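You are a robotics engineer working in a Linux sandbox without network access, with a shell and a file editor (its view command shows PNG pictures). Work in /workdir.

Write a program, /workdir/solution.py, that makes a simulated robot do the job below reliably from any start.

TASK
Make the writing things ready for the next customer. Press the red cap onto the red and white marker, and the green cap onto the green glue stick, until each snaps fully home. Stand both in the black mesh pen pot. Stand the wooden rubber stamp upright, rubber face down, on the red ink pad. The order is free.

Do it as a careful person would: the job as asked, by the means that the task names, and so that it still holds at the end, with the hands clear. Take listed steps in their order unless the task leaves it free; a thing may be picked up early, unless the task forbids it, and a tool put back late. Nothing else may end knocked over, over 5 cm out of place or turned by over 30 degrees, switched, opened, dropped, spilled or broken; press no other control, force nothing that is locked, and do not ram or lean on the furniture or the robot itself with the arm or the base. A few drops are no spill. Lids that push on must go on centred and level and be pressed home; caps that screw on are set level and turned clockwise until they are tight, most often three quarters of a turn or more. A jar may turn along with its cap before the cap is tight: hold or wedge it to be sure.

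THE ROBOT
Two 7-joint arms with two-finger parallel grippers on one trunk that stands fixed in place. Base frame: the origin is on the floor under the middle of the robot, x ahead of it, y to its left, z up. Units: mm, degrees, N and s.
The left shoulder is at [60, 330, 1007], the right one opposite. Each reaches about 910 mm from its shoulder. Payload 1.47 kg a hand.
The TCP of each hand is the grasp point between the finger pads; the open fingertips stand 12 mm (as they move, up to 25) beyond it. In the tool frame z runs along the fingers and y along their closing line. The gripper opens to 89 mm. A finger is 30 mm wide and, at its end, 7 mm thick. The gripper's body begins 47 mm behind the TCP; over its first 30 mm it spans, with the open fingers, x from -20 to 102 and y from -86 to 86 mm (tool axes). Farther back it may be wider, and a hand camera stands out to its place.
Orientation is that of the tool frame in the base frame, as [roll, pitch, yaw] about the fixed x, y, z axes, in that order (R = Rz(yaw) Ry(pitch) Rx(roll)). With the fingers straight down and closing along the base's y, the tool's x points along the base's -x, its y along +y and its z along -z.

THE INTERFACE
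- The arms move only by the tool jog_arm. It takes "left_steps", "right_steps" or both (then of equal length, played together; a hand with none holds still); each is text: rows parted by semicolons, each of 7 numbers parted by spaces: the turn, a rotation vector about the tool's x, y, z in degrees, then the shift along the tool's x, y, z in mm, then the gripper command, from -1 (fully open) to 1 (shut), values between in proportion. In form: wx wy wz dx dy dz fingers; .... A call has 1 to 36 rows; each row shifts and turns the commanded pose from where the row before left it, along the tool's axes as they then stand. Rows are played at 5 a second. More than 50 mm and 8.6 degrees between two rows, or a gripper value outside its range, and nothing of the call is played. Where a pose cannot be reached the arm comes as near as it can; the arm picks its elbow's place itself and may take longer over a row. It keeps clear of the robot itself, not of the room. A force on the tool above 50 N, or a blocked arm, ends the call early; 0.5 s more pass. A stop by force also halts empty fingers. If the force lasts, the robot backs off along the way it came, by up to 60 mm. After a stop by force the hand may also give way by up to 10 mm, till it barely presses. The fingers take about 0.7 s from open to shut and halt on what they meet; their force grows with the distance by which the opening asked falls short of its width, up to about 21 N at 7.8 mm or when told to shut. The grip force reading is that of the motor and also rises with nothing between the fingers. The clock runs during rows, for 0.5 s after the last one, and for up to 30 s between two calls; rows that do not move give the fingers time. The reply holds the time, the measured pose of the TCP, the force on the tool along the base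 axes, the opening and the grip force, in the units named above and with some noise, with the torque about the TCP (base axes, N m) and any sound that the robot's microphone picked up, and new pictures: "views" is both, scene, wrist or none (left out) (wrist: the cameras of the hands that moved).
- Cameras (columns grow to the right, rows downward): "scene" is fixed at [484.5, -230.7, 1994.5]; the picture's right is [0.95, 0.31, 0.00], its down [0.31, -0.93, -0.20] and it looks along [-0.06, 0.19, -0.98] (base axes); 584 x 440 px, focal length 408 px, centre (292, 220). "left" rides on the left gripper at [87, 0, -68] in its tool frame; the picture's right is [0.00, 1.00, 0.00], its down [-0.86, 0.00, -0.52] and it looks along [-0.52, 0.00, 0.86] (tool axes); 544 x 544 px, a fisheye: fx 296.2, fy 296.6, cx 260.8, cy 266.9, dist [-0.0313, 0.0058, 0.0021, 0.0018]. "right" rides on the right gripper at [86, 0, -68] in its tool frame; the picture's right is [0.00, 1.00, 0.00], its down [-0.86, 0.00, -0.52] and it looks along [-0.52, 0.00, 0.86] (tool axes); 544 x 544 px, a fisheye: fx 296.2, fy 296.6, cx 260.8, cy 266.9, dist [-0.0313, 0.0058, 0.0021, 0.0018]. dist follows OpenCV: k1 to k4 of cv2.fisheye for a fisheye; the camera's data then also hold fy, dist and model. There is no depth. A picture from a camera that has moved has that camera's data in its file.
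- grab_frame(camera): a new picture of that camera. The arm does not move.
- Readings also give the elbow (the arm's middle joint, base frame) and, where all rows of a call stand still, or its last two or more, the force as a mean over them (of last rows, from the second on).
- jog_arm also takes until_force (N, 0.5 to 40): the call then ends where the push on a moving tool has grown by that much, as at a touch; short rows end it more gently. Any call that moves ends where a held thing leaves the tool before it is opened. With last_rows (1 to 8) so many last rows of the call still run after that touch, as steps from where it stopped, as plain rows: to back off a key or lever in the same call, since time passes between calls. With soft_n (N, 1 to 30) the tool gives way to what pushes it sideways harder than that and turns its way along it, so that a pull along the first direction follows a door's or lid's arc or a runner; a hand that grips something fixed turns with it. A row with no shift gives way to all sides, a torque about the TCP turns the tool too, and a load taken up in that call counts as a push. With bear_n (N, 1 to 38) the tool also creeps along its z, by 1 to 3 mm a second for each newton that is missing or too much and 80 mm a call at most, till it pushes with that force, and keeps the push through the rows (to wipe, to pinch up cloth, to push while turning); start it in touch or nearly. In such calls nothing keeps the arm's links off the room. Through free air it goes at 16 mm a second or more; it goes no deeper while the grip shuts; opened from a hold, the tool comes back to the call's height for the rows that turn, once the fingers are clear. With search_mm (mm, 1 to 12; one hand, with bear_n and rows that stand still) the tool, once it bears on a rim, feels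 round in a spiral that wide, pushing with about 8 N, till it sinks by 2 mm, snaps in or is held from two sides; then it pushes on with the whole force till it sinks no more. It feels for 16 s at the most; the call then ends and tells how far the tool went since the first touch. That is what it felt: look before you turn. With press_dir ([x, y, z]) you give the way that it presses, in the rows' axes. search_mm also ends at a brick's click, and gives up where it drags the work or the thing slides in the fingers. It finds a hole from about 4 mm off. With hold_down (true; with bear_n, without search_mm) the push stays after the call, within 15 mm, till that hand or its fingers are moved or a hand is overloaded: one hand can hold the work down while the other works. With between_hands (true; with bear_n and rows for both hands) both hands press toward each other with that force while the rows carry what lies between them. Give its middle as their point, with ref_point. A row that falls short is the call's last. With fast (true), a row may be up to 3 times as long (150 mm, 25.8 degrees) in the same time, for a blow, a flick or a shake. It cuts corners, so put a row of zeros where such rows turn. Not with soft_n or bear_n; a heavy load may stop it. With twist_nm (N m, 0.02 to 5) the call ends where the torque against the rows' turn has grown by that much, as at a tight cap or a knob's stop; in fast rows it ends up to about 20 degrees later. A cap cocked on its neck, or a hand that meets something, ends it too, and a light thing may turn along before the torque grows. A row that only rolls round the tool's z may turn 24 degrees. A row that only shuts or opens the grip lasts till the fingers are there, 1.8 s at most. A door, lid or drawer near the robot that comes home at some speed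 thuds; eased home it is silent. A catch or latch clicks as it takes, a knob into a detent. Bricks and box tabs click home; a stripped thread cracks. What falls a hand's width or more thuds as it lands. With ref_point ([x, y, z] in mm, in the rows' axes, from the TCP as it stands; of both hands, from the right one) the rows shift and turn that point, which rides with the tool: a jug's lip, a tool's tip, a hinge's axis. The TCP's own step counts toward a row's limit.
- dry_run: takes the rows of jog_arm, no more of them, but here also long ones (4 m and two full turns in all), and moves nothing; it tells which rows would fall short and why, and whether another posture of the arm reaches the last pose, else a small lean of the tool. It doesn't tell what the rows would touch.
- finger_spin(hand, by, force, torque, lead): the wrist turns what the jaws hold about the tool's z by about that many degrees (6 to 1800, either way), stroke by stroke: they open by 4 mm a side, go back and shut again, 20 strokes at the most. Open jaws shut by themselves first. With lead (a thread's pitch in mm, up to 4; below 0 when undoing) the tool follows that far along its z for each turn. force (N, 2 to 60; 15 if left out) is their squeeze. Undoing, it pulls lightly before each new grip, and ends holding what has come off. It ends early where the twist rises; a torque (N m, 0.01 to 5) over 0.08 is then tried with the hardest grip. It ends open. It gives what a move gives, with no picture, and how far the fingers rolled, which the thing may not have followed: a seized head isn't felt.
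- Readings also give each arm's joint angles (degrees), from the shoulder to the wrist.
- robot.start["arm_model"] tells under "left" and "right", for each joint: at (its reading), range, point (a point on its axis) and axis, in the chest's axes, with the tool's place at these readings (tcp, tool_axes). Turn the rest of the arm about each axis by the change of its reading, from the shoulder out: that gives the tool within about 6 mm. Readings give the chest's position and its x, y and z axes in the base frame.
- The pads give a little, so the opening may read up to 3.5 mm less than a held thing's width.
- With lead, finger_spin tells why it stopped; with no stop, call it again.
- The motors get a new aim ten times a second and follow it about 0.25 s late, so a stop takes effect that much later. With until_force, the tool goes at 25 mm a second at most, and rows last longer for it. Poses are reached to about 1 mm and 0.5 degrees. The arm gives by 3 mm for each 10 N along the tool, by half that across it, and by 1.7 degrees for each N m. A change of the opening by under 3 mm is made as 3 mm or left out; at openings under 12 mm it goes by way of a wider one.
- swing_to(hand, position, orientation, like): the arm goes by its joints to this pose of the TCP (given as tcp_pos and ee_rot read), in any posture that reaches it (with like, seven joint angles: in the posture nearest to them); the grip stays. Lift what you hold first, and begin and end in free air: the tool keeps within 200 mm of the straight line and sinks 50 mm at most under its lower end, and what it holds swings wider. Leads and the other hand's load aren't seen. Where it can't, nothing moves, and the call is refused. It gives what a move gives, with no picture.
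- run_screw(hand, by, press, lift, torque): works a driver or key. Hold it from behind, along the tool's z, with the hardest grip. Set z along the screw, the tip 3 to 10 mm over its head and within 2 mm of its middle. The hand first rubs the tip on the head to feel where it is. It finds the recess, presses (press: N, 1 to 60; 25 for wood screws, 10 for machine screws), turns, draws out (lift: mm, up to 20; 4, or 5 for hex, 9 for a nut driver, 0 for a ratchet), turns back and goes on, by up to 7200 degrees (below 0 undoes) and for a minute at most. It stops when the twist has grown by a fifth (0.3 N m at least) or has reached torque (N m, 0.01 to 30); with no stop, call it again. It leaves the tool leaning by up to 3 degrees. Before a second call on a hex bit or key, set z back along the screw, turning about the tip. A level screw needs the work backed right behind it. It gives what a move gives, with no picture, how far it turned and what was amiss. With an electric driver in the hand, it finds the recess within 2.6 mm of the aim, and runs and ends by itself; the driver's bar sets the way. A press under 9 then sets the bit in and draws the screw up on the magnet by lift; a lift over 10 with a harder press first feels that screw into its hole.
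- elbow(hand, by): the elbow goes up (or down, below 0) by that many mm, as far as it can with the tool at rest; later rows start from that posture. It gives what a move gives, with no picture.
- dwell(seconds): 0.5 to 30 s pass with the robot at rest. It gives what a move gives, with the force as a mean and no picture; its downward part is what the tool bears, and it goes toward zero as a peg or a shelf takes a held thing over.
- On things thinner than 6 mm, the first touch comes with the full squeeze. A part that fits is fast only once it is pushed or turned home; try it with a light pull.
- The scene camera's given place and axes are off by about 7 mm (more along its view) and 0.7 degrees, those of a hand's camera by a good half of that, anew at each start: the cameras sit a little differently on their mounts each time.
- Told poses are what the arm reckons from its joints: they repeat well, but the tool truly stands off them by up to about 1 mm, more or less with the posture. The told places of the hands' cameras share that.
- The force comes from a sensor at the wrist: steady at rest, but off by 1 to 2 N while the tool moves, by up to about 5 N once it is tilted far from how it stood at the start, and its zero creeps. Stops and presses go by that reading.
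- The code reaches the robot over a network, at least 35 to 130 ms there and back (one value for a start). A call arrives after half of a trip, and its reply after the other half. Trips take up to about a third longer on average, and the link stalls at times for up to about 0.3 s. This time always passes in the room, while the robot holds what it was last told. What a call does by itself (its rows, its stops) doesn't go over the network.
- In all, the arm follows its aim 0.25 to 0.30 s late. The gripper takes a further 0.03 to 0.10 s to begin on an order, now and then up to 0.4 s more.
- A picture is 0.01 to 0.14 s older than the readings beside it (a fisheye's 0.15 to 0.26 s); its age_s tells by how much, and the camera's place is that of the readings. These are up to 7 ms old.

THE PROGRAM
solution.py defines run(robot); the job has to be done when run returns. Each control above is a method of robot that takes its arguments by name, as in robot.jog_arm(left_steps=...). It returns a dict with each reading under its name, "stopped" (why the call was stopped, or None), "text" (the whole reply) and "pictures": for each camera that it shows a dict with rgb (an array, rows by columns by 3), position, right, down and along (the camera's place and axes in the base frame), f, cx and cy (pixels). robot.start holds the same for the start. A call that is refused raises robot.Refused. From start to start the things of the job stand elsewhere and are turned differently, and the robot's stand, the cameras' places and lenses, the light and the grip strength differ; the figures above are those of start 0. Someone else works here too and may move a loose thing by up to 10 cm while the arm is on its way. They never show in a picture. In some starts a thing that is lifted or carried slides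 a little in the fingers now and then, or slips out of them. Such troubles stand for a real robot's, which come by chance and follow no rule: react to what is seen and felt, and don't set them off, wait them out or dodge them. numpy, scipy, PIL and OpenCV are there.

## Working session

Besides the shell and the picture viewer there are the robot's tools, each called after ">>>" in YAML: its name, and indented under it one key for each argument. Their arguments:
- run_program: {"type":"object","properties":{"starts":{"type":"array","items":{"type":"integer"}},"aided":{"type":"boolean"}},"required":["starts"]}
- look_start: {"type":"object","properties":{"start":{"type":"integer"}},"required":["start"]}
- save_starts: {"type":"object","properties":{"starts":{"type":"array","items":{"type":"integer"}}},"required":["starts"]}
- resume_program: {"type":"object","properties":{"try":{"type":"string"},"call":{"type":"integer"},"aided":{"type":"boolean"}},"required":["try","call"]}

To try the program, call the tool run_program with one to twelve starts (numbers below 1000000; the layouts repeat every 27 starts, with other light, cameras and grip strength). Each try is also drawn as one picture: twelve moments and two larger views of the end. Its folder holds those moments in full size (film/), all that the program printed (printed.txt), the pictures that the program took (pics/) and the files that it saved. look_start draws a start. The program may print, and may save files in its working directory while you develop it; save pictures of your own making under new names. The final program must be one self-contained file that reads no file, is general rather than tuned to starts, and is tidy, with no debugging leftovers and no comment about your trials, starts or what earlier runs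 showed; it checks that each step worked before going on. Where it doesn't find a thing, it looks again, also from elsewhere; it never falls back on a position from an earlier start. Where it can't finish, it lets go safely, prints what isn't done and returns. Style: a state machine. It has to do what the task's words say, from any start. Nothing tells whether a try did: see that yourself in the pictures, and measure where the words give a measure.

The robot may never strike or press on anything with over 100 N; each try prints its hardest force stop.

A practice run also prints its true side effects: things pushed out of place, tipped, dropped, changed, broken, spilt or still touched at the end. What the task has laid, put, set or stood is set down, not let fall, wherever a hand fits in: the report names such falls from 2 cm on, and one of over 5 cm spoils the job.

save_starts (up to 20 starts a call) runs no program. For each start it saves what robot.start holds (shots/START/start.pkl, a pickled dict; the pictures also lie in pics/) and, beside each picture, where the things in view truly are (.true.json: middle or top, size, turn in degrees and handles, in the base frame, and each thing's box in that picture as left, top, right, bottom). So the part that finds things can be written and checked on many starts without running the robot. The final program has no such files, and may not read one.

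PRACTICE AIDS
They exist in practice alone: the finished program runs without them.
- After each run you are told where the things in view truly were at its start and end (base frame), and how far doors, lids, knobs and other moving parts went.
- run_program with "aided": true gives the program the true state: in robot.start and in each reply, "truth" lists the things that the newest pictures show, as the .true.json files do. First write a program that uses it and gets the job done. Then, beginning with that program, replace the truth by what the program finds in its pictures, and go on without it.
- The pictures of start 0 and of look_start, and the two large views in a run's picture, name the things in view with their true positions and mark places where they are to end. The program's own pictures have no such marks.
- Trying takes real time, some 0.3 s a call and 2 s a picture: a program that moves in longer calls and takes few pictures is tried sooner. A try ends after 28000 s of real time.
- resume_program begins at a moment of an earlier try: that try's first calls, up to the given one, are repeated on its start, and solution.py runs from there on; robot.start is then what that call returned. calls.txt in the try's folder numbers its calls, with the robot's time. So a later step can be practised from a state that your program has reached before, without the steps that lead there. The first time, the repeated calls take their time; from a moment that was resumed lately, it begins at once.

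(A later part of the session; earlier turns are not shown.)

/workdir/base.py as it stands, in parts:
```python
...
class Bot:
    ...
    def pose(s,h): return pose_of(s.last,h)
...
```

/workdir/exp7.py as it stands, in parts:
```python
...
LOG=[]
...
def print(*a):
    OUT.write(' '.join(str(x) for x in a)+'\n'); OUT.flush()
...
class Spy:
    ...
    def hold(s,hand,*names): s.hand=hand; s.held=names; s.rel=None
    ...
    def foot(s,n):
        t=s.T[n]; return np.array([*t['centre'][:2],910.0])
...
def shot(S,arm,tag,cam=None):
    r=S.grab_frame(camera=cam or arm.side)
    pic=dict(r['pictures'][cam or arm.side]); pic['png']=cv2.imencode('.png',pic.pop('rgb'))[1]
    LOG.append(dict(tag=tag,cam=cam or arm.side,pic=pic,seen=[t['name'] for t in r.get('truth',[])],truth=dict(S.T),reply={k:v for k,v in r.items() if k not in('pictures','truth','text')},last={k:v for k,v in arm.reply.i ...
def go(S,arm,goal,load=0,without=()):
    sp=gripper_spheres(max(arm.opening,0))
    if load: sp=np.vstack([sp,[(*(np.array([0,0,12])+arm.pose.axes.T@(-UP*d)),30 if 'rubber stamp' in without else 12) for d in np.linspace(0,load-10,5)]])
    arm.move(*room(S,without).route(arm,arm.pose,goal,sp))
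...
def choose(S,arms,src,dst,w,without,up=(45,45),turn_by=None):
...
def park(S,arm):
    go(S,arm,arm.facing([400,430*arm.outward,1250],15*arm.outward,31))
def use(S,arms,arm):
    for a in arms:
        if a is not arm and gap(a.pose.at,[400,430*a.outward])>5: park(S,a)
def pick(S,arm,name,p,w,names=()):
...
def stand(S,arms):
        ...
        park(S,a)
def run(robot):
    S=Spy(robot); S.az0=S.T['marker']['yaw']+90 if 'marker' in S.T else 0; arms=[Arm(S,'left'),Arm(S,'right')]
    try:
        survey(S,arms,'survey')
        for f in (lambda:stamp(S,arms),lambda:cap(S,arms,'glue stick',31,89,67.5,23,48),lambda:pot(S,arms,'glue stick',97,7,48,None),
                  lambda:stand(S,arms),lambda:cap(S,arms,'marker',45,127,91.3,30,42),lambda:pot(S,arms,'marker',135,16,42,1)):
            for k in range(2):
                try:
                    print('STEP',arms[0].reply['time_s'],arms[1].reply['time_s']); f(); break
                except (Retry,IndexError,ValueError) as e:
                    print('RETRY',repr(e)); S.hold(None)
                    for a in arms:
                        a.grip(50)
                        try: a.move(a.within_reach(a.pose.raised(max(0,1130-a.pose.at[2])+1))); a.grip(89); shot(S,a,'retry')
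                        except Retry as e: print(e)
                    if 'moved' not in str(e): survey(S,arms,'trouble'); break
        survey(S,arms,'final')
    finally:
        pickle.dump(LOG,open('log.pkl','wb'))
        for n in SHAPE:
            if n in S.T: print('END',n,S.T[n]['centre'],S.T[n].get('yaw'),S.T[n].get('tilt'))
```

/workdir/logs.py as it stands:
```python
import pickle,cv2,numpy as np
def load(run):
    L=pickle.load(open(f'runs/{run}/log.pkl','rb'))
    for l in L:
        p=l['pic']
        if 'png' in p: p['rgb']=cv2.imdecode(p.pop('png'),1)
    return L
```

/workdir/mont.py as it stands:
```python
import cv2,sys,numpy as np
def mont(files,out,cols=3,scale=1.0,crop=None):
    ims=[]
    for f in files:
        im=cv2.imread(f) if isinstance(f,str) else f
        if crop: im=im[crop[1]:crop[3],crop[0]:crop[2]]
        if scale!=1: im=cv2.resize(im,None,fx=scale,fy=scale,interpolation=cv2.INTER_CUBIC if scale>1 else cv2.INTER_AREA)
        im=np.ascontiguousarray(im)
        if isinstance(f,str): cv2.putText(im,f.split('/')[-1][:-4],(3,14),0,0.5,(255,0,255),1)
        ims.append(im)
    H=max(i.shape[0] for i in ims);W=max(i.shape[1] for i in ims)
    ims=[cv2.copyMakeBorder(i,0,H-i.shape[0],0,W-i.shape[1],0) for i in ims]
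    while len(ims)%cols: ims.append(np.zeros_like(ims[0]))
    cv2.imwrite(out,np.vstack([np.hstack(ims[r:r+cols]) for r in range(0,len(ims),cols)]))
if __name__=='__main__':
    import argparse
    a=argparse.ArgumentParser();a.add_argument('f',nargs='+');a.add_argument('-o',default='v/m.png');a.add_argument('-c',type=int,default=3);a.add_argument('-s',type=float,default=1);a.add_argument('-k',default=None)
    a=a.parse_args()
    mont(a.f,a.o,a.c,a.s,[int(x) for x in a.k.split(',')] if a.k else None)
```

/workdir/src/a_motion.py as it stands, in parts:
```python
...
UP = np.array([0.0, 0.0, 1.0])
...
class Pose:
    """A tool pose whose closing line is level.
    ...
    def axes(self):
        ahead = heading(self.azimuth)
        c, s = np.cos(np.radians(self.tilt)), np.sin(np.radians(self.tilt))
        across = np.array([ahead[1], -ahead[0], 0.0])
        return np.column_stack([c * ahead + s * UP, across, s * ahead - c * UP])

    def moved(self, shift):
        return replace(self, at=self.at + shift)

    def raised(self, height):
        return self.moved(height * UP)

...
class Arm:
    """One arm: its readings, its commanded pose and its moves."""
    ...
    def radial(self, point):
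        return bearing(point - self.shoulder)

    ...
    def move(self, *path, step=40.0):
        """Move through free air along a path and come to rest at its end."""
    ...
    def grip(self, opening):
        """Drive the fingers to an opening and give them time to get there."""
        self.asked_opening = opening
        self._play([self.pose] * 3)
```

View /workdir/v/m.png

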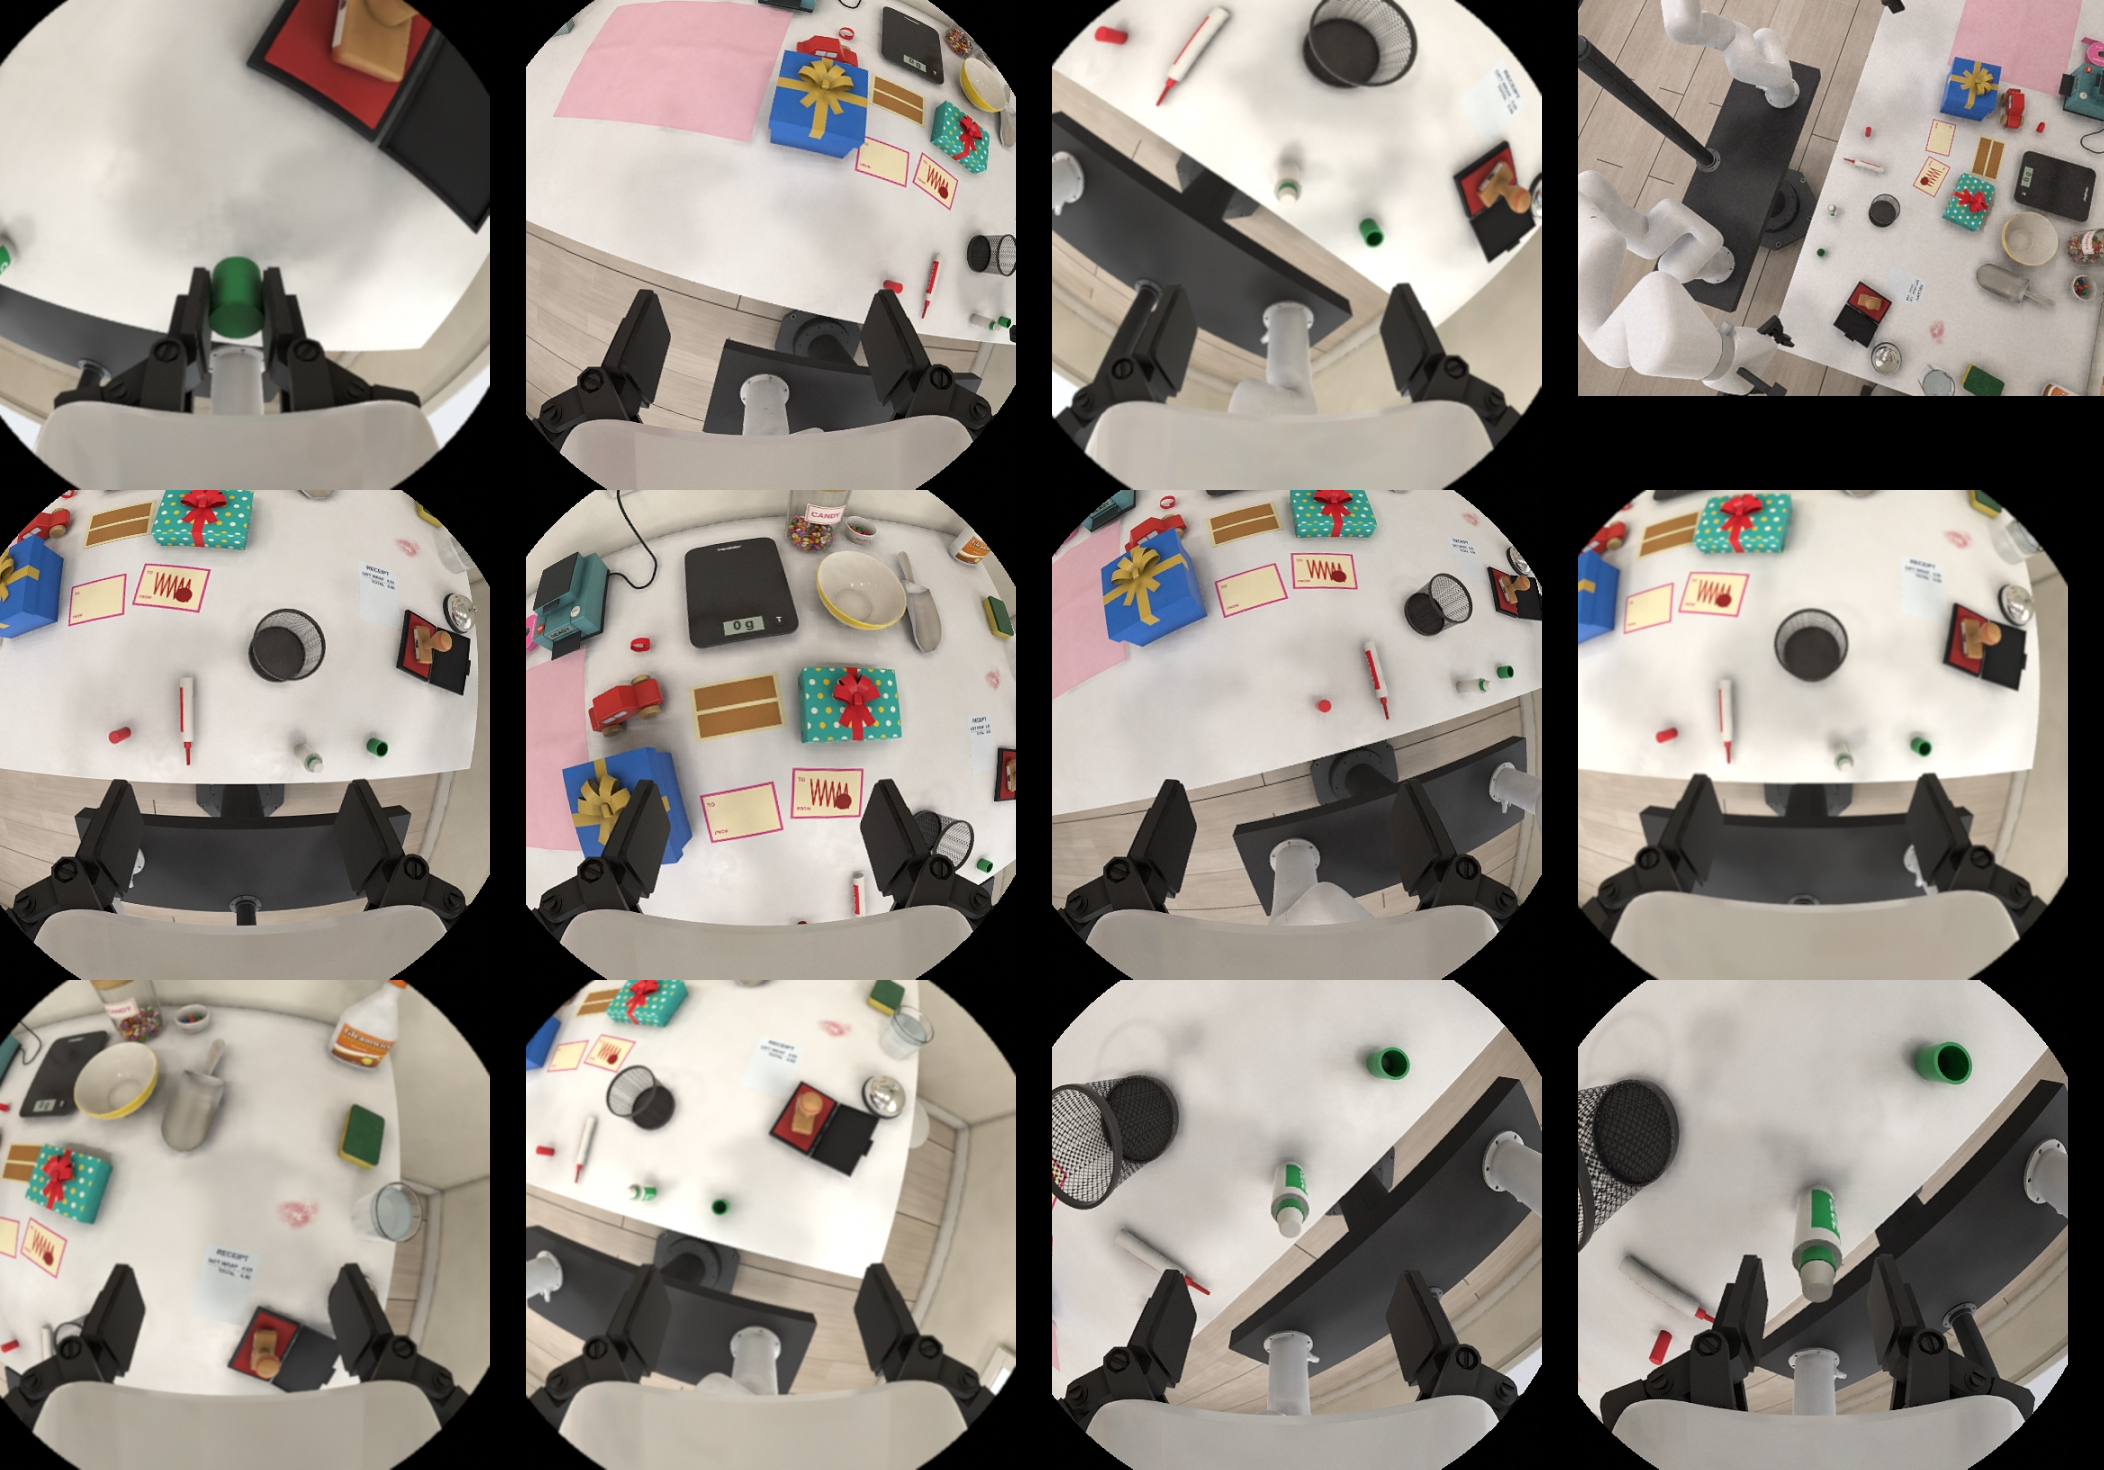

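```bash
cd /workdir && python3 -c "
import logs,cv2,numpy as np
L=logs.load('012_start0')
for i in list(range(10,36,2))+[len(L)-7,len(L)-6,len(L)-5,len(L)-2]: print(i,L[i]['tag'],L[i]['cam'],L[i]['seen'])
L=logs.load('012_start3')
for i in range(0,30,4): print(i,L[i]['tag'],L[i]['cam'],L[i]['seen'])
"; sed -n 55,62p runs/012_start0/calls.txt
```

```text
10 over pad right ['marker', 'pen pot', 'glue stick', 'rubber stamp', 'ink pad', 'ink pad lid', 'receipt card', 'bell plunger', 'glue stick cap', 'desk bell', 'tumbler', 'box lid', 'sponge', 'marker cap', 'gift box', 'wrapped gift']
12 hover glue stick cap right ['marker', 'pen pot', 'glue stick', 'rubber stamp', 'ink pad', 'glue stick cap', 'ink pad lid', 'receipt card', 'bell plunger', 'desk bell', 'box lid', 'marker cap', 'tumbler', 'gift box', 'scribbled gift card', 'gift card']
14 side glue stick cap right ['marker', 'pen pot', 'glue stick', 'rubber stamp', 'ink pad', 'glue stick cap', 'ink pad lid', 'receipt card', 'bell plunger', 'desk bell', 'box lid', 'marker cap', 'tumbler', 'gift box', 'gift card']
16 held glue stick cap right ['marker', 'pen pot', 'glue stick', 'rubber stamp', 'ink pad', 'glue stick cap', 'ink pad lid', 'receipt card', 'bell plunger', 'desk bell', 'box lid', 'marker cap', 'tumbler', 'gift box', 'scribbled gift card', 'gift card']
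18 retry right []
20 trouble left []
22 trouble left []
24 trouble right []
26 hover glue stick cap left []
28 held glue stick cap left []
30 in pot glue stick left []
32 at marker left []
34 upright marker left []
52 final scene []
53 final left []
54 final left ['marker', 'pen pot', 'glue stick', 'rubber stamp', 'ink pad', 'box lid', 'gift card', 'packing tape strip', 'scribbled gift card', 'tape strip backing card', 'wrapped gift', 'packing tape strip', 'gift box', 'toy car front wheels', 'toy car', 'candy scale tare button']
57 final right []
0 survey scene ['marker', 'pen pot', 'glue stick', 'rubber stamp', 'ink pad', 'marker cap', 'box lid', 'bell plunger', 'glue stick cap', 'gift box', 'desk bell', 'gift card']
4 survey right ['marker', 'pen pot', 'glue stick', 'rubber stamp', 'ink pad', 'glue stick cap', 'ink pad lid', 'marker cap', 'box lid', 'receipt card', 'gift box', 'scribbled gift card', 'gift card']
8 at rubber stamp right ['marker', 'pen pot', 'glue stick', 'rubber stamp', 'ink pad', 'receipt card', 'ink pad lid', 'glue stick cap', 'scribbled gift card', 'wrapped gift', 'marker cap', 'bell plunger', 'desk bell', 'box lid', 'gift card', 'candy scoop']
12 hover glue stick cap left ['marker', 'pen pot', 'glue stick', 'rubber stamp', 'ink pad', 'glue stick cap', 'receipt card', 'bell plunger', 'desk bell', 'ink pad lid', 'tumbler', 'scribbled gift card']
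16 held glue stick cap left ['marker', 'pen pot', 'glue stick', 'rubber stamp', 'ink pad', 'glue stick cap', 'receipt card', 'bell plunger', 'desk bell', 'ink pad lid', 'tumbler', 'scribbled gift card', 'marker cap']
20 wiggled glue stick left ['marker', 'pen pot', 'glue stick', 'rubber stamp', 'ink pad', 'glue stick cap', 'receipt card', 'ink pad lid', 'bell plunger', 'desk bell', 'scribbled gift card', 'wrapped gift', 'tumbler', 'marker cap', 'candy scoop', 'gift card']
24 at glue stick cap right ['marker', 'pen pot', 'glue stick', 'rubber stamp', 'ink pad', 'glue stick cap', 'receipt card', 'ink pad lid', 'bell plunger', 'desk bell', 'scribbled gift card', 'wrapped gift', 'marker cap', 'box lid', 'gift box', 'candy scoop']
28 hover marker left ['marker', 'pen pot', 'glue stick', 'rubber stamp', 'ink pad', 'marker cap', 'ink pad lid', 'scribbled gift card', 'gift card', 'wrapped gift', 'glue stick cap', 'packing tape strip', 'bell plunger', 'receipt card', 'gift box', 'box lid']
55 93.4 s jog_arm
56 95.1 s jog_arm
57 96.7 s jog_arm
58 96.9 s grab_frame
59 98.0 s jog_arm
60 101.3 s jog_arm
61 101.4 s grab_frame
62 104.9 s jog_arm
```

```bash
cd /workdir && python3 - <<'E'
s=open('exp7.py').read()
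s=s[:s.index('def run(robot)')]
s+='''
def hop(S,arms,name,top,step,body,pin,w,dia,offs):
    c=S.foot(name+' cap')+pin*UP; d=S.foot(name)+(step+pin)*UP
    arm,p1,p2=choose(S,arms,c,d,w,[name,name+' cap'],(50,top-step+15))
    use(S,arms,arm); pick(S,arm,name+' cap',p1,w)
    go(S,arm,p2.raised(top-step+15),pin,[name+' cap'])
    S.hold(None); S.free=(name,name+' cap')
    z=lambda: S.T[name+' cap']['foot_top_z'][0]-910
    arm.move(p2.raised(3).moved(S.foot(name)-S.foot(name+' cap')))
    for ox,oy in offs:
        off=S.foot(name)-S.foot(name+' cap')
        q=arm.pose.moved(off+p2.axes[:,0]*ox+p2.axes[:,1]*oy+(step+1.5-z())*UP)
        arm.move(q); z0=z(); arm.grip(dia+12); res=[z0,z()]
        for k,da in enumerate((0,90,0,90)):
            if z()<step-4 and k: break
            g=Pose(S.foot(name)+(body-9+24.3)*UP+np.append(np.random.randn(2)*0.7,0),p2.azimuth+da*np.sign(arm.radial(p2.at)-p2.azimuth+1e-3),0)
            arm.move(g,step=15); arm.grip(0); wd=arm.opening; arm.grip(dia+12); res.append((z(),wd))
        print('RES',name,ox,oy,res,'SEATED' if z()<step-4 else 'STUCK',S.T[name]['centre'],S.T[name]['tilt'],S.T[name+' cap']['tilt'])
        if S.T[name]['tilt']>10: return
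        if z()>step-4: shot(S,arm,'stuck')
        g=replace(p2,at=S.foot(name)+(z()+pin+12)*UP); arm.move(g); arm.grip(0); arm.move(g.raised(step+3-z()))
def run(robot):
    S=Spy(robot); arms=[Arm(S,'left'),Arm(S,'right')]
    offs=[(0,0),(1,0),(-1,0),(0,1),(0,-1),(1,1),(-1,-1),(2,0),(-2,0),(0,2),(0,-2),(1.5,-1.5),(-1.5,1.5),(0.5,0),(0,0.5),(1,0),(-1,0)]
    try:
        for a in arms: park(S,a)
        shot(S,arms[0],'x','scene'); S.az0=S.T['marker']['yaw']+90
        if S.T['marker']['centre'][1]>120:
            stand(S,arms); hop(S,arms,'marker',127,100,88,30,42,18,offs)
        else: hop(S,arms,'glue stick',89,76,65,23,48,25,offs)
    finally:
        pickle.dump(LOG,open('log.pkl','wb'))
'''
open('exp8.py','w').write(s)
E
cat src/a_motion.py src/c_room.py exp8.py > solution.py && python3 -c "import ast;ast.parse(open('solution.py').read())"
```

```text
(no output)
```

>>> run_program:
  starts: [4,5,8,15,11]
  aided: true

```text
start 4: the program ran to its end; ended at 292 s after 187 calls; force stops 0; side effects: marker/cap is still touched; picture: runs/013_start4/film.png
truly, at the start (base frame, mm): marker middle [437.0, 150.0, 919.0], turned -90.0 degrees; pen pot middle [389.0, 17.0, 959.0], turned 150.0 degrees; glue stick middle [427.0, -281.0, 954.0], turned -106.0 degrees; rubber stamp middle [917.0, -190.0, 949.0], turned 37.0 degrees; ink pad middle [571.0, -20.0, 917.0], turned -81.0 degrees; glue stick cap middle [430.0, -200.0, 925.0], turned -90.0 degrees; marker cap middle [420.0, 250.0, 932.0], turned -90.0 degrees; ink pad lid middle [642.0, -9.0, 936.0], turned to 150.0 degrees (shut 0.0, open 150.0)
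truly, at the end (base frame, mm): marker middle [489.0, 136.0, 973.0], turned -133.0 degrees; pen pot middle [389.0, 17.0, 959.0], turned 150.0 degrees; glue stick middle [427.0, -281.0, 954.0], turned -106.0 degrees; rubber stamp middle [917.0, -190.0, 949.0], turned 37.0 degrees; ink pad middle [571.0, -20.0, 917.0], turned -81.0 degrees; marker cap middle [488.0, 136.0, 1036.0], turned -103.0 degrees; scribbled gift card middle [645.0, 180.0, 910.0], turned -102.0 degrees; ink pad lid middle [642.0, -9.0, 936.0], turned to 150.0 degrees (shut 0.0, open 150.0); gift card middle [640.0, 310.0, 910.0], turned -88.0 degrees; wrapped gift middle [765.0, 130.0, 940.0], turned -98.0 degrees; packing tape strip middle [775.0, 290.0, 911.0], turned -90.0 degrees; glue stick cap middle [430.0, -200.0, 925.0], turned -90.0 degrees; receipt card middle [655.0, -160.0, 910.0], turned -94.0 degrees; tape strip backing card middle [795.0, 290.0, 911.0], turned -90.0 degrees; packing tape strip middle [815.0, 290.0, 911.0], turned -90.0 degrees; gift box middle [675.0, 460.0, 958.0], turned -86.0 degrees
truly, parts that move: ink pad lid turns from 0 (shut) to 150 (open) degrees: 150 at the start, 150 to 150 on the way, 150 at the end; bell plunger slides from 0 (shut) to 4 (open) mm: -0 at the start, -0 to -0 on the way, -0 at the end; top right unit drawer slides from 0 (shut) to 475 (open) mm: 0 at the start, 0 to 0 on the way, 0 at the end

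start 5: the program ran to its end; ended at 269 s after 184 calls; force stops 0; side effects: marker/cap is still touched; picture: runs/013_start5/film.png
truly, at the start (base frame, mm): marker middle [437.0, 200.0, 919.0], turned -90.0 degrees; pen pot middle [546.0, 81.0, 959.0], turned -138.0 degrees; glue stick middle [477.0, -224.0, 954.0], turned -138.0 degrees; rubber stamp middle [870.0, -194.0, 949.0], turned -155.0 degrees; ink pad middle [565.0, -189.0, 917.0], turned 3.0 degrees; glue stick cap middle [430.0, -150.0, 925.0], turned -90.0 degrees; ink pad lid middle [561.0, -117.0, 936.0], turned to 150.0 degrees (shut 0.0, open 150.0); marker cap middle [420.0, 300.0, 932.0], turned -90.0 degrees
truly, at the end (base frame, mm): marker middle [439.0, 187.0, 973.0], turned -130.0 degrees; pen pot middle [546.0, 81.0, 959.0], turned -138.0 degrees; glue stick middle [477.0, -224.0, 954.0], turned -138.0 degrees; rubber stamp middle [870.0, -194.0, 949.0], turned -155.0 degrees; ink pad middle [565.0, -189.0, 917.0], turned 3.0 degrees; marker cap middle [439.0, 187.0, 1036.0], turned -125.0 degrees; scribbled gift card middle [645.0, 230.0, 910.0], turned -102.0 degrees; gift card middle [640.0, 360.0, 910.0], turned -88.0 degrees; ink pad lid middle [561.0, -117.0, 936.0], turned to 150.0 degrees (shut 0.0, open 150.0); wrapped gift middle [765.0, 180.0, 940.0], turned -98.0 degrees; glue stick cap middle [430.0, -150.0, 925.0], turned -90.0 degrees; receipt card middle [655.0, -110.0, 910.0], turned -94.0 degrees; packing tape strip middle [775.0, 340.0, 911.0], turned -90.0 degrees; bell plunger middle [660.0, -310.0, 966.0], slid to -0.0 (shut 0.0, open 4.0); box lid middle [675.0, 510.0, 1005.0], turned -86.0 degrees; gift box middle [675.0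, 510.0, 958.0], turned -86.0 degrees
truly, parts that move: ink pad lid turns from 0 (shut) to 150 (open) degrees: 150 at the start, 150 to 150 on the way, 150 at the end; top right unit drawer slides from 0 (shut) to 475 (open) mm: 0 at the start, 0 to 0 on the way, 0 at the end; bell plunger slides from 0 (shut) to 4 (open) mm: -0 at the start, -0 to -0 on the way, -0 at the end

start 8: the program ran to its end; ended at 262 s after 181 calls; force stops 0; side effects: marker/cap is still touched; picture: runs/013_start8/film.png
truly, at the start (base frame, mm): marker middle [437.0, 200.0, 919.0], turned -90.0 degrees; pen pot middle [401.0, -65.0, 959.0], turned 118.0 degrees; glue stick middle [554.0, -32.0, 954.0], turned 2.0 degrees; rubber stamp middle [777.0, 33.0, 949.0], turned -116.0 degrees; ink pad middle [670.0, -20.0, 917.0], turned -8.0 degrees; glue stick cap middle [430.0, -150.0, 925.0], turned -90.0 degrees; marker cap middle [420.0, 300.0, 932.0], turned -90.0 degrees; receipt card middle [655.0, -110.0, 910.0], turned -94.0 degrees; bell plunger middle [660.0, -310.0, 966.0], slid to -0.0 (shut 0.0, open 4.0)
truly, at the end (base frame, mm): marker middle [434.0, 171.0, 974.0], turned -163.0 degrees; pen pot middle [401.0, -65.0, 959.0], turned 118.0 degrees; glue stick middle [554.0, -32.0, 954.0], turned 2.0 degrees; rubber stamp middle [777.0, 33.0, 949.0], turned -116.0 degrees; ink pad middle [670.0, -20.0, 917.0], turned -8.0 degrees; marker cap middle [433.0, 170.0, 1035.0], turned -101.0 degrees; scribbled gift card middle [645.0, 230.0, 910.0], turned -102.0 degrees; ink pad lid middle [680.0, 52.0, 936.0], turned to 150.0 degrees (shut 0.0, open 150.0); gift card middle [640.0, 360.0, 910.0], turned -88.0 degrees; glue stick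 cap middle [430.0, -150.0, 925.0], turned -90.0 degrees; wrapped gift middle [765.0, 180.0, 940.0], turned -98.0 degrees; receipt card middle [655.0, -110.0, 910.0], turned -94.0 degrees; bell plunger middle [660.0, -310.0, 966.0], slid to -0.0 (shut 0.0, open 4.0); packing tape strip middle [775.0, 340.0, 911.0], turned -90.0 degrees; tape strip backing card middle [795.0, 340.0, 911.0], turned -90.0 degrees; gift box middle [675.0, 510.0, 958.0], turned -86.0 degrees
truly, parts that move: bell plunger slides from 0 (shut) to 4 (open) mm: -0 at the start, -0 to -0 on the way, -0 at the end; ink pad lid turns from 0 (shut) to 150 (open) degrees: 150 at the start, 150 to 150 on the way, 150 at the end; top right unit drawer slides from 0 (shut) to 475 (open) mm: 0 at the start, 0 to 0 on the way, 0 at the end

start 15: the program ran to its end; ended at 228 s after 157 calls; force stops 0; side effects: glue stick/cap is still touched; picture: runs/013_start15/film.png
truly, at the start (base frame, mm): marker middle [437.0, 100.0, 919.0], turned -90.0 degrees; pen pot middle [546.0, 12.0, 959.0], turned -47.0 degrees; glue stick middle [452.0, -343.0, 954.0], turned 144.0 degrees; rubber stamp middle [688.0, -28.0, 949.0], turned 178.0 degrees; ink pad middle [656.0, -117.0, 917.0], turned 166.0 degrees; marker cap middle [420.0, 200.0, 932.0], turned -90.0 degrees; glue stick cap middle [430.0, -250.0, 925.0], turned -90.0 degrees; scribbled gift card middle [645.0, 130.0, 910.0], turned -102.0 degrees; gift card middle [640.0, 260.0, 910.0], turned -88.0 degrees; ink pad lid middle [639.0, -187.0, 936.0], turned to 150.0 degrees (shut 0.0, open 150.0)
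truly, at the end (base frame, mm): marker middle [437.0, 100.0, 919.0], turned -90.0 degrees; pen pot middle [546.0, 12.0, 959.0], turned -47.0 degrees; glue stick middle [452.0, -335.0, 954.0], turned 144.0 degrees; rubber stamp middle [688.0, -28.0, 949.0], turned 178.0 degrees; ink pad middle [656.0, -117.0, 917.0], turned 166.0 degrees; glue stick cap middle [452.0, -335.0, 1005.0], turned -105.0 degrees; bell plunger middle [660.0, -410.0, 966.0], slid to -0.0 (shut 0.0, open 4.0); desk bell middle [660.0, -410.0, 933.0], turned -90.0 degrees; ink pad lid middle [639.0, -187.0, 936.0], turned to 150.0 degrees (shut 0.0, open 150.0); receipt card middle [655.0, -210.0, 910.0], turned -94.0 degrees; top right unit drawer middle [577.0, -170.0, 780.0], slid to 0.0 (shut 0.0, open 475.0); tumbler middle [790.0, -420.0, 956.0], turned -90.0 degrees; box lid middle [675.0, 410.0, 1005.0], turned -86.0 degrees; marker cap middle [420.0, 200.0, 932.0], turned -90.0 degrees; gift box middle [675.0, 410.0, 958.0], turned -86.0 degrees; second right unit drawer middle [577.0, -170.0, 636.0], slid to 0.0 (shut 0.0, open 475.0)
truly, parts that move: ink pad lid turns from 0 (shut) to 150 (open) degrees: 150 at the start, 150 to 150 on the way, 150 at the end; bell plunger slides from 0 (shut) to 4 (open) mm: -0 at the start, -0 to -0 on the way, -0 at the end; top right unit drawer slides from 0 (shut) to 475 (open) mm: 0 at the start, 0 to 0 on the way, 0 at the end; second right unit drawer slides from 0 (shut) to 475 (open) mm: 0 at the start, 0 to 0 on the way, 0 at the end

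start 11: the program ran to its end; ended at 215 s after 157 calls; force stops 0; side effects: glue stick/cap is still touched; picture: runs/013_start11/film.png
truly, at the start (base frame, mm): marker middle [437.0, 100.0, 919.0], turned -90.0 degrees; pen pot middle [379.0, 16.0, 959.0], turned -18.0 degrees; glue stick middle [549.0, -367.0, 954.0], turned -137.0 degrees; rubber stamp middle [798.0, -256.0, 949.0], turned 145.0 degrees; ink pad middle [582.0, -75.0, 917.0], turned 175.0 degrees; marker cap middle [420.0, 200.0, 932.0], turned -90.0 degrees; glue stick cap middle [430.0, -250.0, 925.0], turned -90.0 degrees; scribbled gift card middle [645.0, 130.0, 910.0], turned -102.0 degrees; ink pad lid middle [576.0, -147.0, 936.0], turned to 150.0 degrees (shut 0.0, open 150.0); gift card middle [640.0, 260.0, 910.0], turned -88.0 degrees
truly, at the end (base frame, mm): marker middle [437.0, 100.0, 919.0], turned -90.0 degrees; pen pot middle [379.0, 16.0, 959.0], turned -18.0 degrees; glue stick middle [548.0, -366.0, 954.0], turned -139.0 degrees; rubber stamp middle [798.0, -256.0, 949.0], turned 145.0 degrees; ink pad middle [582.0, -75.0, 917.0], turned 175.0 degrees; glue stick cap middle [548.0, -366.0, 1005.0], turned -97.0 degrees; bell plunger middle [660.0, -410.0, 966.0], slid to -0.0 (shut 0.0, open 4.0); desk bell middle [660.0, -410.0, 933.0], turned -90.0 degrees; receipt card middle [655.0, -210.0, 910.0], turned -94.0 degrees; ink pad lid middle [576.0, -147.0, 936.0], turned to 150.0 degrees (shut 0.0, open 150.0); tumbler middle [790.0, -420.0, 956.0], turned -90.0 degrees; top right unit drawer middle [577.0, -170.0, 780.0], slid to 0.0 (shut 0.0, open 475.0); box lid middle [675.0, 410.0, 1005.0], turned -86.0 degrees; sponge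 middle [920.0, -390.0, 926.0]; marker cap middle [420.0, 200.0, 932.0], turned -90.0 degrees; gift box middle [675.0, 410.0, 958.0], turned -86.0 degrees
truly, parts that move: ink pad lid turns from 0 (shut) to 150 (open) degrees: 150 at the start, 150 to 150 on the way, 150 at the end; bell plunger slides from 0 (shut) to 4 (open) mm: -0 at the start, -0 to -0 on the way, -0 at the end; top right unit drawer slides from 0 (shut) to 475 (open) mm: 0 at the start, 0 to 0 on the way, 0 at the end; second right unit drawer slides from 0 (shut) to 475 (open) mm: 0 at the start, 0 to 0 on the way, 0 at the end
```

```bash
cd /workdir; for s in 4 5 8 15 11; do echo "== $s"; cut -c1-200 runs/013_start$s/out.txt; done
```

```text
== 4
  width 17.6
  stand Pose(at=array([505. , 150. , 978.7]), azimuth=37.98801040898428, tilt=-45.0)
  touch True -0.900000000000091 0
  choose 0.0 left Pose(at=array([420., 250., 952.]), azimuth=-12.513640287433399, tilt=0.0) Pose(at=array([ 489.,  137., 1052.]), azimuth=-24.21108327186177, tilt=0.0)
  width 17.2
RES marker 0 0 [101.0, 91.0, (91.0, 17.9)] SEATED [489.0, 136.0, 973.0] 0 0
RES marker 1 0 [101.0, 99.0, (99.0, 17.9), (91.0, 17.9)] SEATED [488.0, 137.0, 974.0] 0 1
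RES marker -1 0 [101.0, 91.0, (91.0, 17.9)] SEATED [488.0, 137.0, 973.0] 0 0
RES marker 0 1 [102.0, 91.0, (91.0, 17.9)] SEATED [488.0, 137.0, 973.0] 0 0
RES marker 0 -1 [101.0, 91.0, (91.0, 17.9)] SEATED [488.0, 137.0, 973.0] 0 0
RES marker 1 1 [102.0, 91.0, (91.0, 17.9)] SEATED [488.0, 137.0, 973.0] 0 0
RES marker -1 -1 [101.0, 99.0, (91.0, 17.9)] SEATED [489.0, 137.0, 973.0] 0 0
RES marker 2 0 [102.0, 99.0, (99.0, 17.9), (91.0, 17.9)] SEATED [489.0, 137.0, 973.0] 0 0
RES marker -2 0 [101.0, 99.0, (99.0, 17.9), (91.0, 17.9)] SEATED [489.0, 137.0, 973.0] 0 0
RES marker 0 2 [101.0, 99.0, (91.0, 17.9)] SEATED [489.0, 137.0, 973.0] 0 0
RES marker 0 -2 [101.0, 99.0, (91.0, 17.9)] SEATED [489.0, 137.0, 973.0] 0 0
RES marker 1.5 -1.5 [102.0, 99.0, (91.0, 17.9)] SEATED [489.0, 137.0, 973.0] 0 0
RES marker -1.5 1.5 [101.0, 99.0, (91.0, 17.9)] SEATED [488.0, 136.0, 973.0] 0 0
RES marker 0.5 0 [101.0, 91.0, (91.0, 17.9)] SEATED [489.0, 136.0, 973.0] 0 0
RES marker 0 0.5 [102.0, 91.0, (91.0, 17.9)] SEATED [489.0, 137.0, 973.0] 0 0
RES marker 1 0 [102.0, 99.0, (99.0, 17.9), (91.0, 17.9)] SEATED [489.0, 137.0, 973.0] 0 0
RES marker -1 0 [102.0, 91.0, (91.0, 17.9)] SEATED [489.0, 137.0, 974.0] 0 0
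== 5
  width 17.6
  stand Pose(at=array([455. , 200. , 978.7]), azimuth=41.79024496353398, tilt=-45.0)
   SLID ('marker',) [-9.9  0.3 18.2] [-11.3   0.3  16.5] tilt 0 w 17.6 t 33.5 [454.5 200.3 977.6] [440.0, 187.0, 974.0]
  touch True -1.1000000000000227 0
  choose 0.0 left Pose(at=array([420., 300., 952.]), azimuth=-4.759981372377928, tilt=0.0) Pose(at=array([ 439.,  186., 1052.]), azimuth=-20.795840287548657, tilt=0.0)
  width 17.6
RES marker 0 0 [102.0, 91.0, (91.0, 17.9)] SEATED [439.0, 187.0, 973.0] 0 0
RES marker 1 0 [102.0, 91.0, (91.0, 17.9)] SEATED [439.0, 186.0, 973.0] 0 0
RES marker -1 0 [102.0, 98.0, (91.0, 17.9)] SEATED [439.0, 187.0, 973.0] 0 0
RES marker 0 1 [101.0, 98.0, (91.0, 17.9)] SEATED [439.0, 187.0, 973.0] 0 0
RES marker 0 -1 [101.0, 99.0, (91.0, 17.9)] SEATED [439.0, 186.0, 973.0] 0 0
RES marker 1 1 [101.0, 99.0, (91.0, 17.9)] SEATED [439.0, 186.0, 973.0] 0 0
RES marker -1 -1 [101.0, 91.0, (91.0, 17.9)] SEATED [439.0, 186.0, 973.0] 0 0
RES marker 2 0 [101.0, 99.0, (99.0, 17.9), (91.0, 17.9)] SEATED [439.0, 187.0, 974.0] 0 0
RES marker -2 0 [102.0, 99.0, (99.0, 17.9), (91.0, 17.9)] SEATED [439.0, 187.0, 974.0] 0 0
RES marker 0 2 [101.0, 99.0, (91.0, 17.9)] SEATED [439.0, 187.0, 973.0] 0 0
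RES marker 0 -2 [100.0, 100.0, (91.0, 17.9)] SEATED [439.0, 187.0, 973.0] 0 0
RES marker 1.5 -1.5 [102.0, 99.0, (91.0, 17.9)] SEATED [439.0, 187.0, 973.0] 0 0
RES marker -1.5 1.5 [100.0, 99.0, (91.0, 17.9)] SEATED [439.0, 186.0, 973.0] 0 0
RES marker 0.5 0 [102.0, 91.0, (91.0, 17.9)] SEATED [439.0, 187.0, 973.0] 0 0
RES marker 0 0.5 [101.0, 91.0, (91.0, 17.9)] SEATED [439.0, 186.0, 974.0] 0 0
RES marker 1 0 [102.0, 99.0, (99.0, 17.9), (91.0, 17.9)] SEATED [439.0, 186.0, 973.0] 0 0
RES marker -1 0 [102.0, 99.0, (91.0, 17.9)] SEATED [439.0, 187.0, 973.0] 0 0
== 8
  width 17.6
  stand Pose(at=array([455. , 175. , 978.7]), azimuth=8.574706201912615, tilt=-45.0)
  touch True 0.6999999999999318 0
  choose 0.0 left Pose(at=array([420., 300., 952.]), azimuth=-4.763641690726178, tilt=0.0) Pose(at=array([ 434.,  171., 1052.]), azimuth=-23.03197966965788, tilt=0.0)
  width 17.6
RES marker 0 0 [102.0, 91.0, (91.0, 17.9)] SEATED [434.0, 170.0, 973.0] 0 0
RES marker 1 0 [101.0, 91.0, (91.0, 17.9)] SEATED [434.0, 171.0, 973.0] 0 0
RES marker -1 0 [102.0, 91.0, (91.0, 17.9)] SEATED [434.0, 171.0, 973.0] 0 0
RES marker 0 1 [102.0, 91.0, (91.0, 17.9)] SEATED [434.0, 171.0, 973.0] 0 0
RES marker 0 -1 [101.0, 99.0, (91.0, 17.9)] SEATED [434.0, 171.0, 973.0] 0 0
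RES marker 1 1 [101.0, 99.0, (99.0, 17.9), (91.0, 17.9)] SEATED [433.0, 171.0, 973.0] 0 0
RES marker -1 -1 [101.0, 99.0, (91.0, 17.9)] SEATED [434.0, 170.0, 974.0] 0 0
RES marker 2 0 [101.0, 99.0, (91.0, 17.9)] SEATED [433.0, 171.0, 973.0] 0 0
RES marker -2 0 [101.0, 99.0, (98.0, 17.9), (91.0, 17.9)] SEATED [434.0, 171.0, 973.0] 0 0
RES marker 0 2 [102.0, 99.0, (91.0, 17.9)] SEATED [434.0, 171.0, 973.0] 0 0
RES marker 0 -2 [102.0, 99.0, (91.0, 17.9)] SEATED [434.0, 171.0, 973.0] 0 0
RES marker 1.5 -1.5 [102.0, 99.0, (91.0, 17.9)] SEATED [434.0, 171.0, 973.0] 0 0
RES marker -1.5 1.5 [102.0, 99.0, (91.0, 17.9)] SEATED [434.0, 171.0, 973.0] 0 0
RES marker 0.5 0 [101.0, 91.0, (91.0, 17.9)] SEATED [434.0, 171.0, 974.0] 0 0
RES marker 0 0.5 [102.0, 98.0, (91.0, 17.9)] SEATED [434.0, 171.0, 973.0] 0 0
RES marker 1 0 [102.0, 99.0, (91.0, 17.9)] SEATED [434.0, 171.0, 973.0] 0 0
RES marker -1 0 [102.0, 91.0, (91.0, 17.9)] SEATED [434.0, 171.0, 973.0] 0 0
== 15
  choose 0.0 right Pose(at=array([ 430., -250.,  945.]), azimuth=12.200132928830726, tilt=0.0) Pose(at=array([ 452., -343., 1021.]), azimuth=-1.8973477674438273, tilt=0.0)
  width 24.0
RES glue stick 0 0 [78.0, 67.0, (67.0, 24.8)] SEATED [452.0, -342.0, 954.0] 0 0
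RES glue stick 1 0 [78.0, 67.0, (67.0, 24.8)] SEATED [452.0, -341.0, 954.0] 0 0
RES glue stick -1 0 [78.0, 67.0, (67.0, 24.8)] SEATED [452.0, -340.0, 954.0] 0 0
RES glue stick 0 1 [77.0, 67.0, (67.0, 24.8)] SEATED [452.0, -339.0, 954.0] 0 0
RES glue stick 0 -1 [78.0, 67.0, (67.0, 25.2)] SEATED [452.0, -339.0, 954.0] 0 0
RES glue stick 1 1 [77.0, 67.0, (67.0, 24.8)] SEATED [452.0, -339.0, 954.0] 0 0
RES glue stick -1 -1 [78.0, 67.0, (67.0, 24.8)] SEATED [452.0, -339.0, 954.0] 0 0
RES glue stick 2 0 [77.0, 67.0, (67.0, 24.8)] SEATED [452.0, -339.0, 954.0] 0 0
RES glue stick -2 0 [77.0, 67.0, (67.0, 24.8)] SEATED [452.0, -339.0, 954.0] 0 0
RES glue stick 0 2 [77.0, 67.0, (67.0, 25.2)] SEATED [452.0, -338.0, 954.0] 0 0
RES glue stick 0 -2 [78.0, 67.0, (67.0, 24.8)] SEATED [452.0, -338.0, 954.0] 0 0
RES glue stick 1.5 -1.5 [77.0, 67.0, (67.0, 24.8)] SEATED [452.0, -336.0, 954.0] 0 0
RES glue stick -1.5 1.5 [77.0, 67.0, (67.0, 24.8)] SEATED [452.0, -336.0, 954.0] 0 0
RES glue stick 0.5 0 [76.0, 67.0, (67.0, 24.8)] SEATED [452.0, -336.0, 954.0] 0 0
RES glue stick 0 0.5 [78.0, 67.0, (67.0, 24.8)] SEATED [452.0, -336.0, 954.0] 0 0
RES glue stick 1 0 [78.0, 67.0, (67.0, 24.8)] SEATED [452.0, -336.0, 954.0] 0 0
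RES glue stick -1 0 [77.0, 67.0, (67.0, 24.8)] SEATED [452.0, -335.0, 954.0] 0 0
== 11
  choose 0.0 right Pose(at=array([ 430., -250.,  945.]), azimuth=12.185674155493526, tilt=0.0) Pose(at=array([ 549., -367., 1021.]), azimuth=-4.338668511305135, tilt=0.0)
  width 23.9
RES glue stick 0 0 [78.0, 67.0, (67.0, 24.8)] SEATED [548.0, -367.0, 954.0] 0 0
RES glue stick 1 0 [77.0, 67.0, (67.0, 24.8)] SEATED [549.0, -367.0, 954.0] 0 0
RES glue stick -1 0 [77.0, 67.0, (67.0, 24.8)] SEATED [548.0, -367.0, 954.0] 0 0
RES glue stick 0 1 [77.0, 67.0, (67.0, 24.8)] SEATED [548.0, -368.0, 954.0] 0 0
RES glue stick 0 -1 [77.0, 67.0, (67.0, 24.8)] SEATED [548.0, -367.0, 954.0] 0 0
RES glue stick 1 1 [78.0, 67.0, (67.0, 24.8)] SEATED [549.0, -366.0, 954.0] 0 0
RES glue stick -1 -1 [77.0, 67.0, (67.0, 24.8)] SEATED [549.0, -366.0, 954.0] 0 0
RES glue stick 2 0 [77.0, 67.0, (67.0, 24.8)] SEATED [548.0, -366.0, 954.0] 0 0
RES glue stick -2 0 [78.0, 67.0, (67.0, 24.8)] SEATED [548.0, -366.0, 954.0] 0 0
RES glue stick 0 2 [78.0, 67.0, (67.0, 24.8)] SEATED [548.0, -366.0, 954.0] 0 0
RES glue stick 0 -2 [77.0, 67.0, (67.0, 24.8)] SEATED [548.0, -366.0, 954.0] 0 0
RES glue stick 1.5 -1.5 [77.0, 67.0, (67.0, 24.8)] SEATED [548.0, -366.0, 954.0] 0 0
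RES glue stick -1.5 1.5 [78.0, 67.0, (67.0, 24.8)] SEATED [548.0, -366.0, 954.0] 0 0
RES glue stick 0.5 0 [77.0, 67.0, (67.0, 24.8)] SEATED [548.0, -366.0, 954.0] 0 0
RES glue stick 0 0.5 [77.0, 67.0, (67.0, 24.8)] SEATED [548.0, -366.0, 954.0] 0 0
RES glue stick 1 0 [77.0, 67.0, (67.0, 24.8)] SEATED [548.0, -366.0, 954.0] 0 0
RES glue stick -1 0 [77.0, 67.0, (67.0, 24.8)] SEATED [548.0, -366.0, 954.0] 0 0
```

```bash
cd /workdir
python3 -c "
import logs,cv2,numpy as np
from mont import mont
ims=[]
for s,tags in ((3,('hover rubber stamp','over pad','over glue stick','hover marker')),(4,('hover rubber stamp','stamp done','over pot marker','in pot marker')),(14,('at rubber stamp','over marker','stood marker','capped marker'))):
    L=logs.load(f'012_start{s}')
    for t in tags: ims.append([l for l in L if l['tag']==t][0]['pic']['rgb'][:,:,::-1])
mont(ims,'v/m.png',4,0.92)
"
```

```text
(no output)
```

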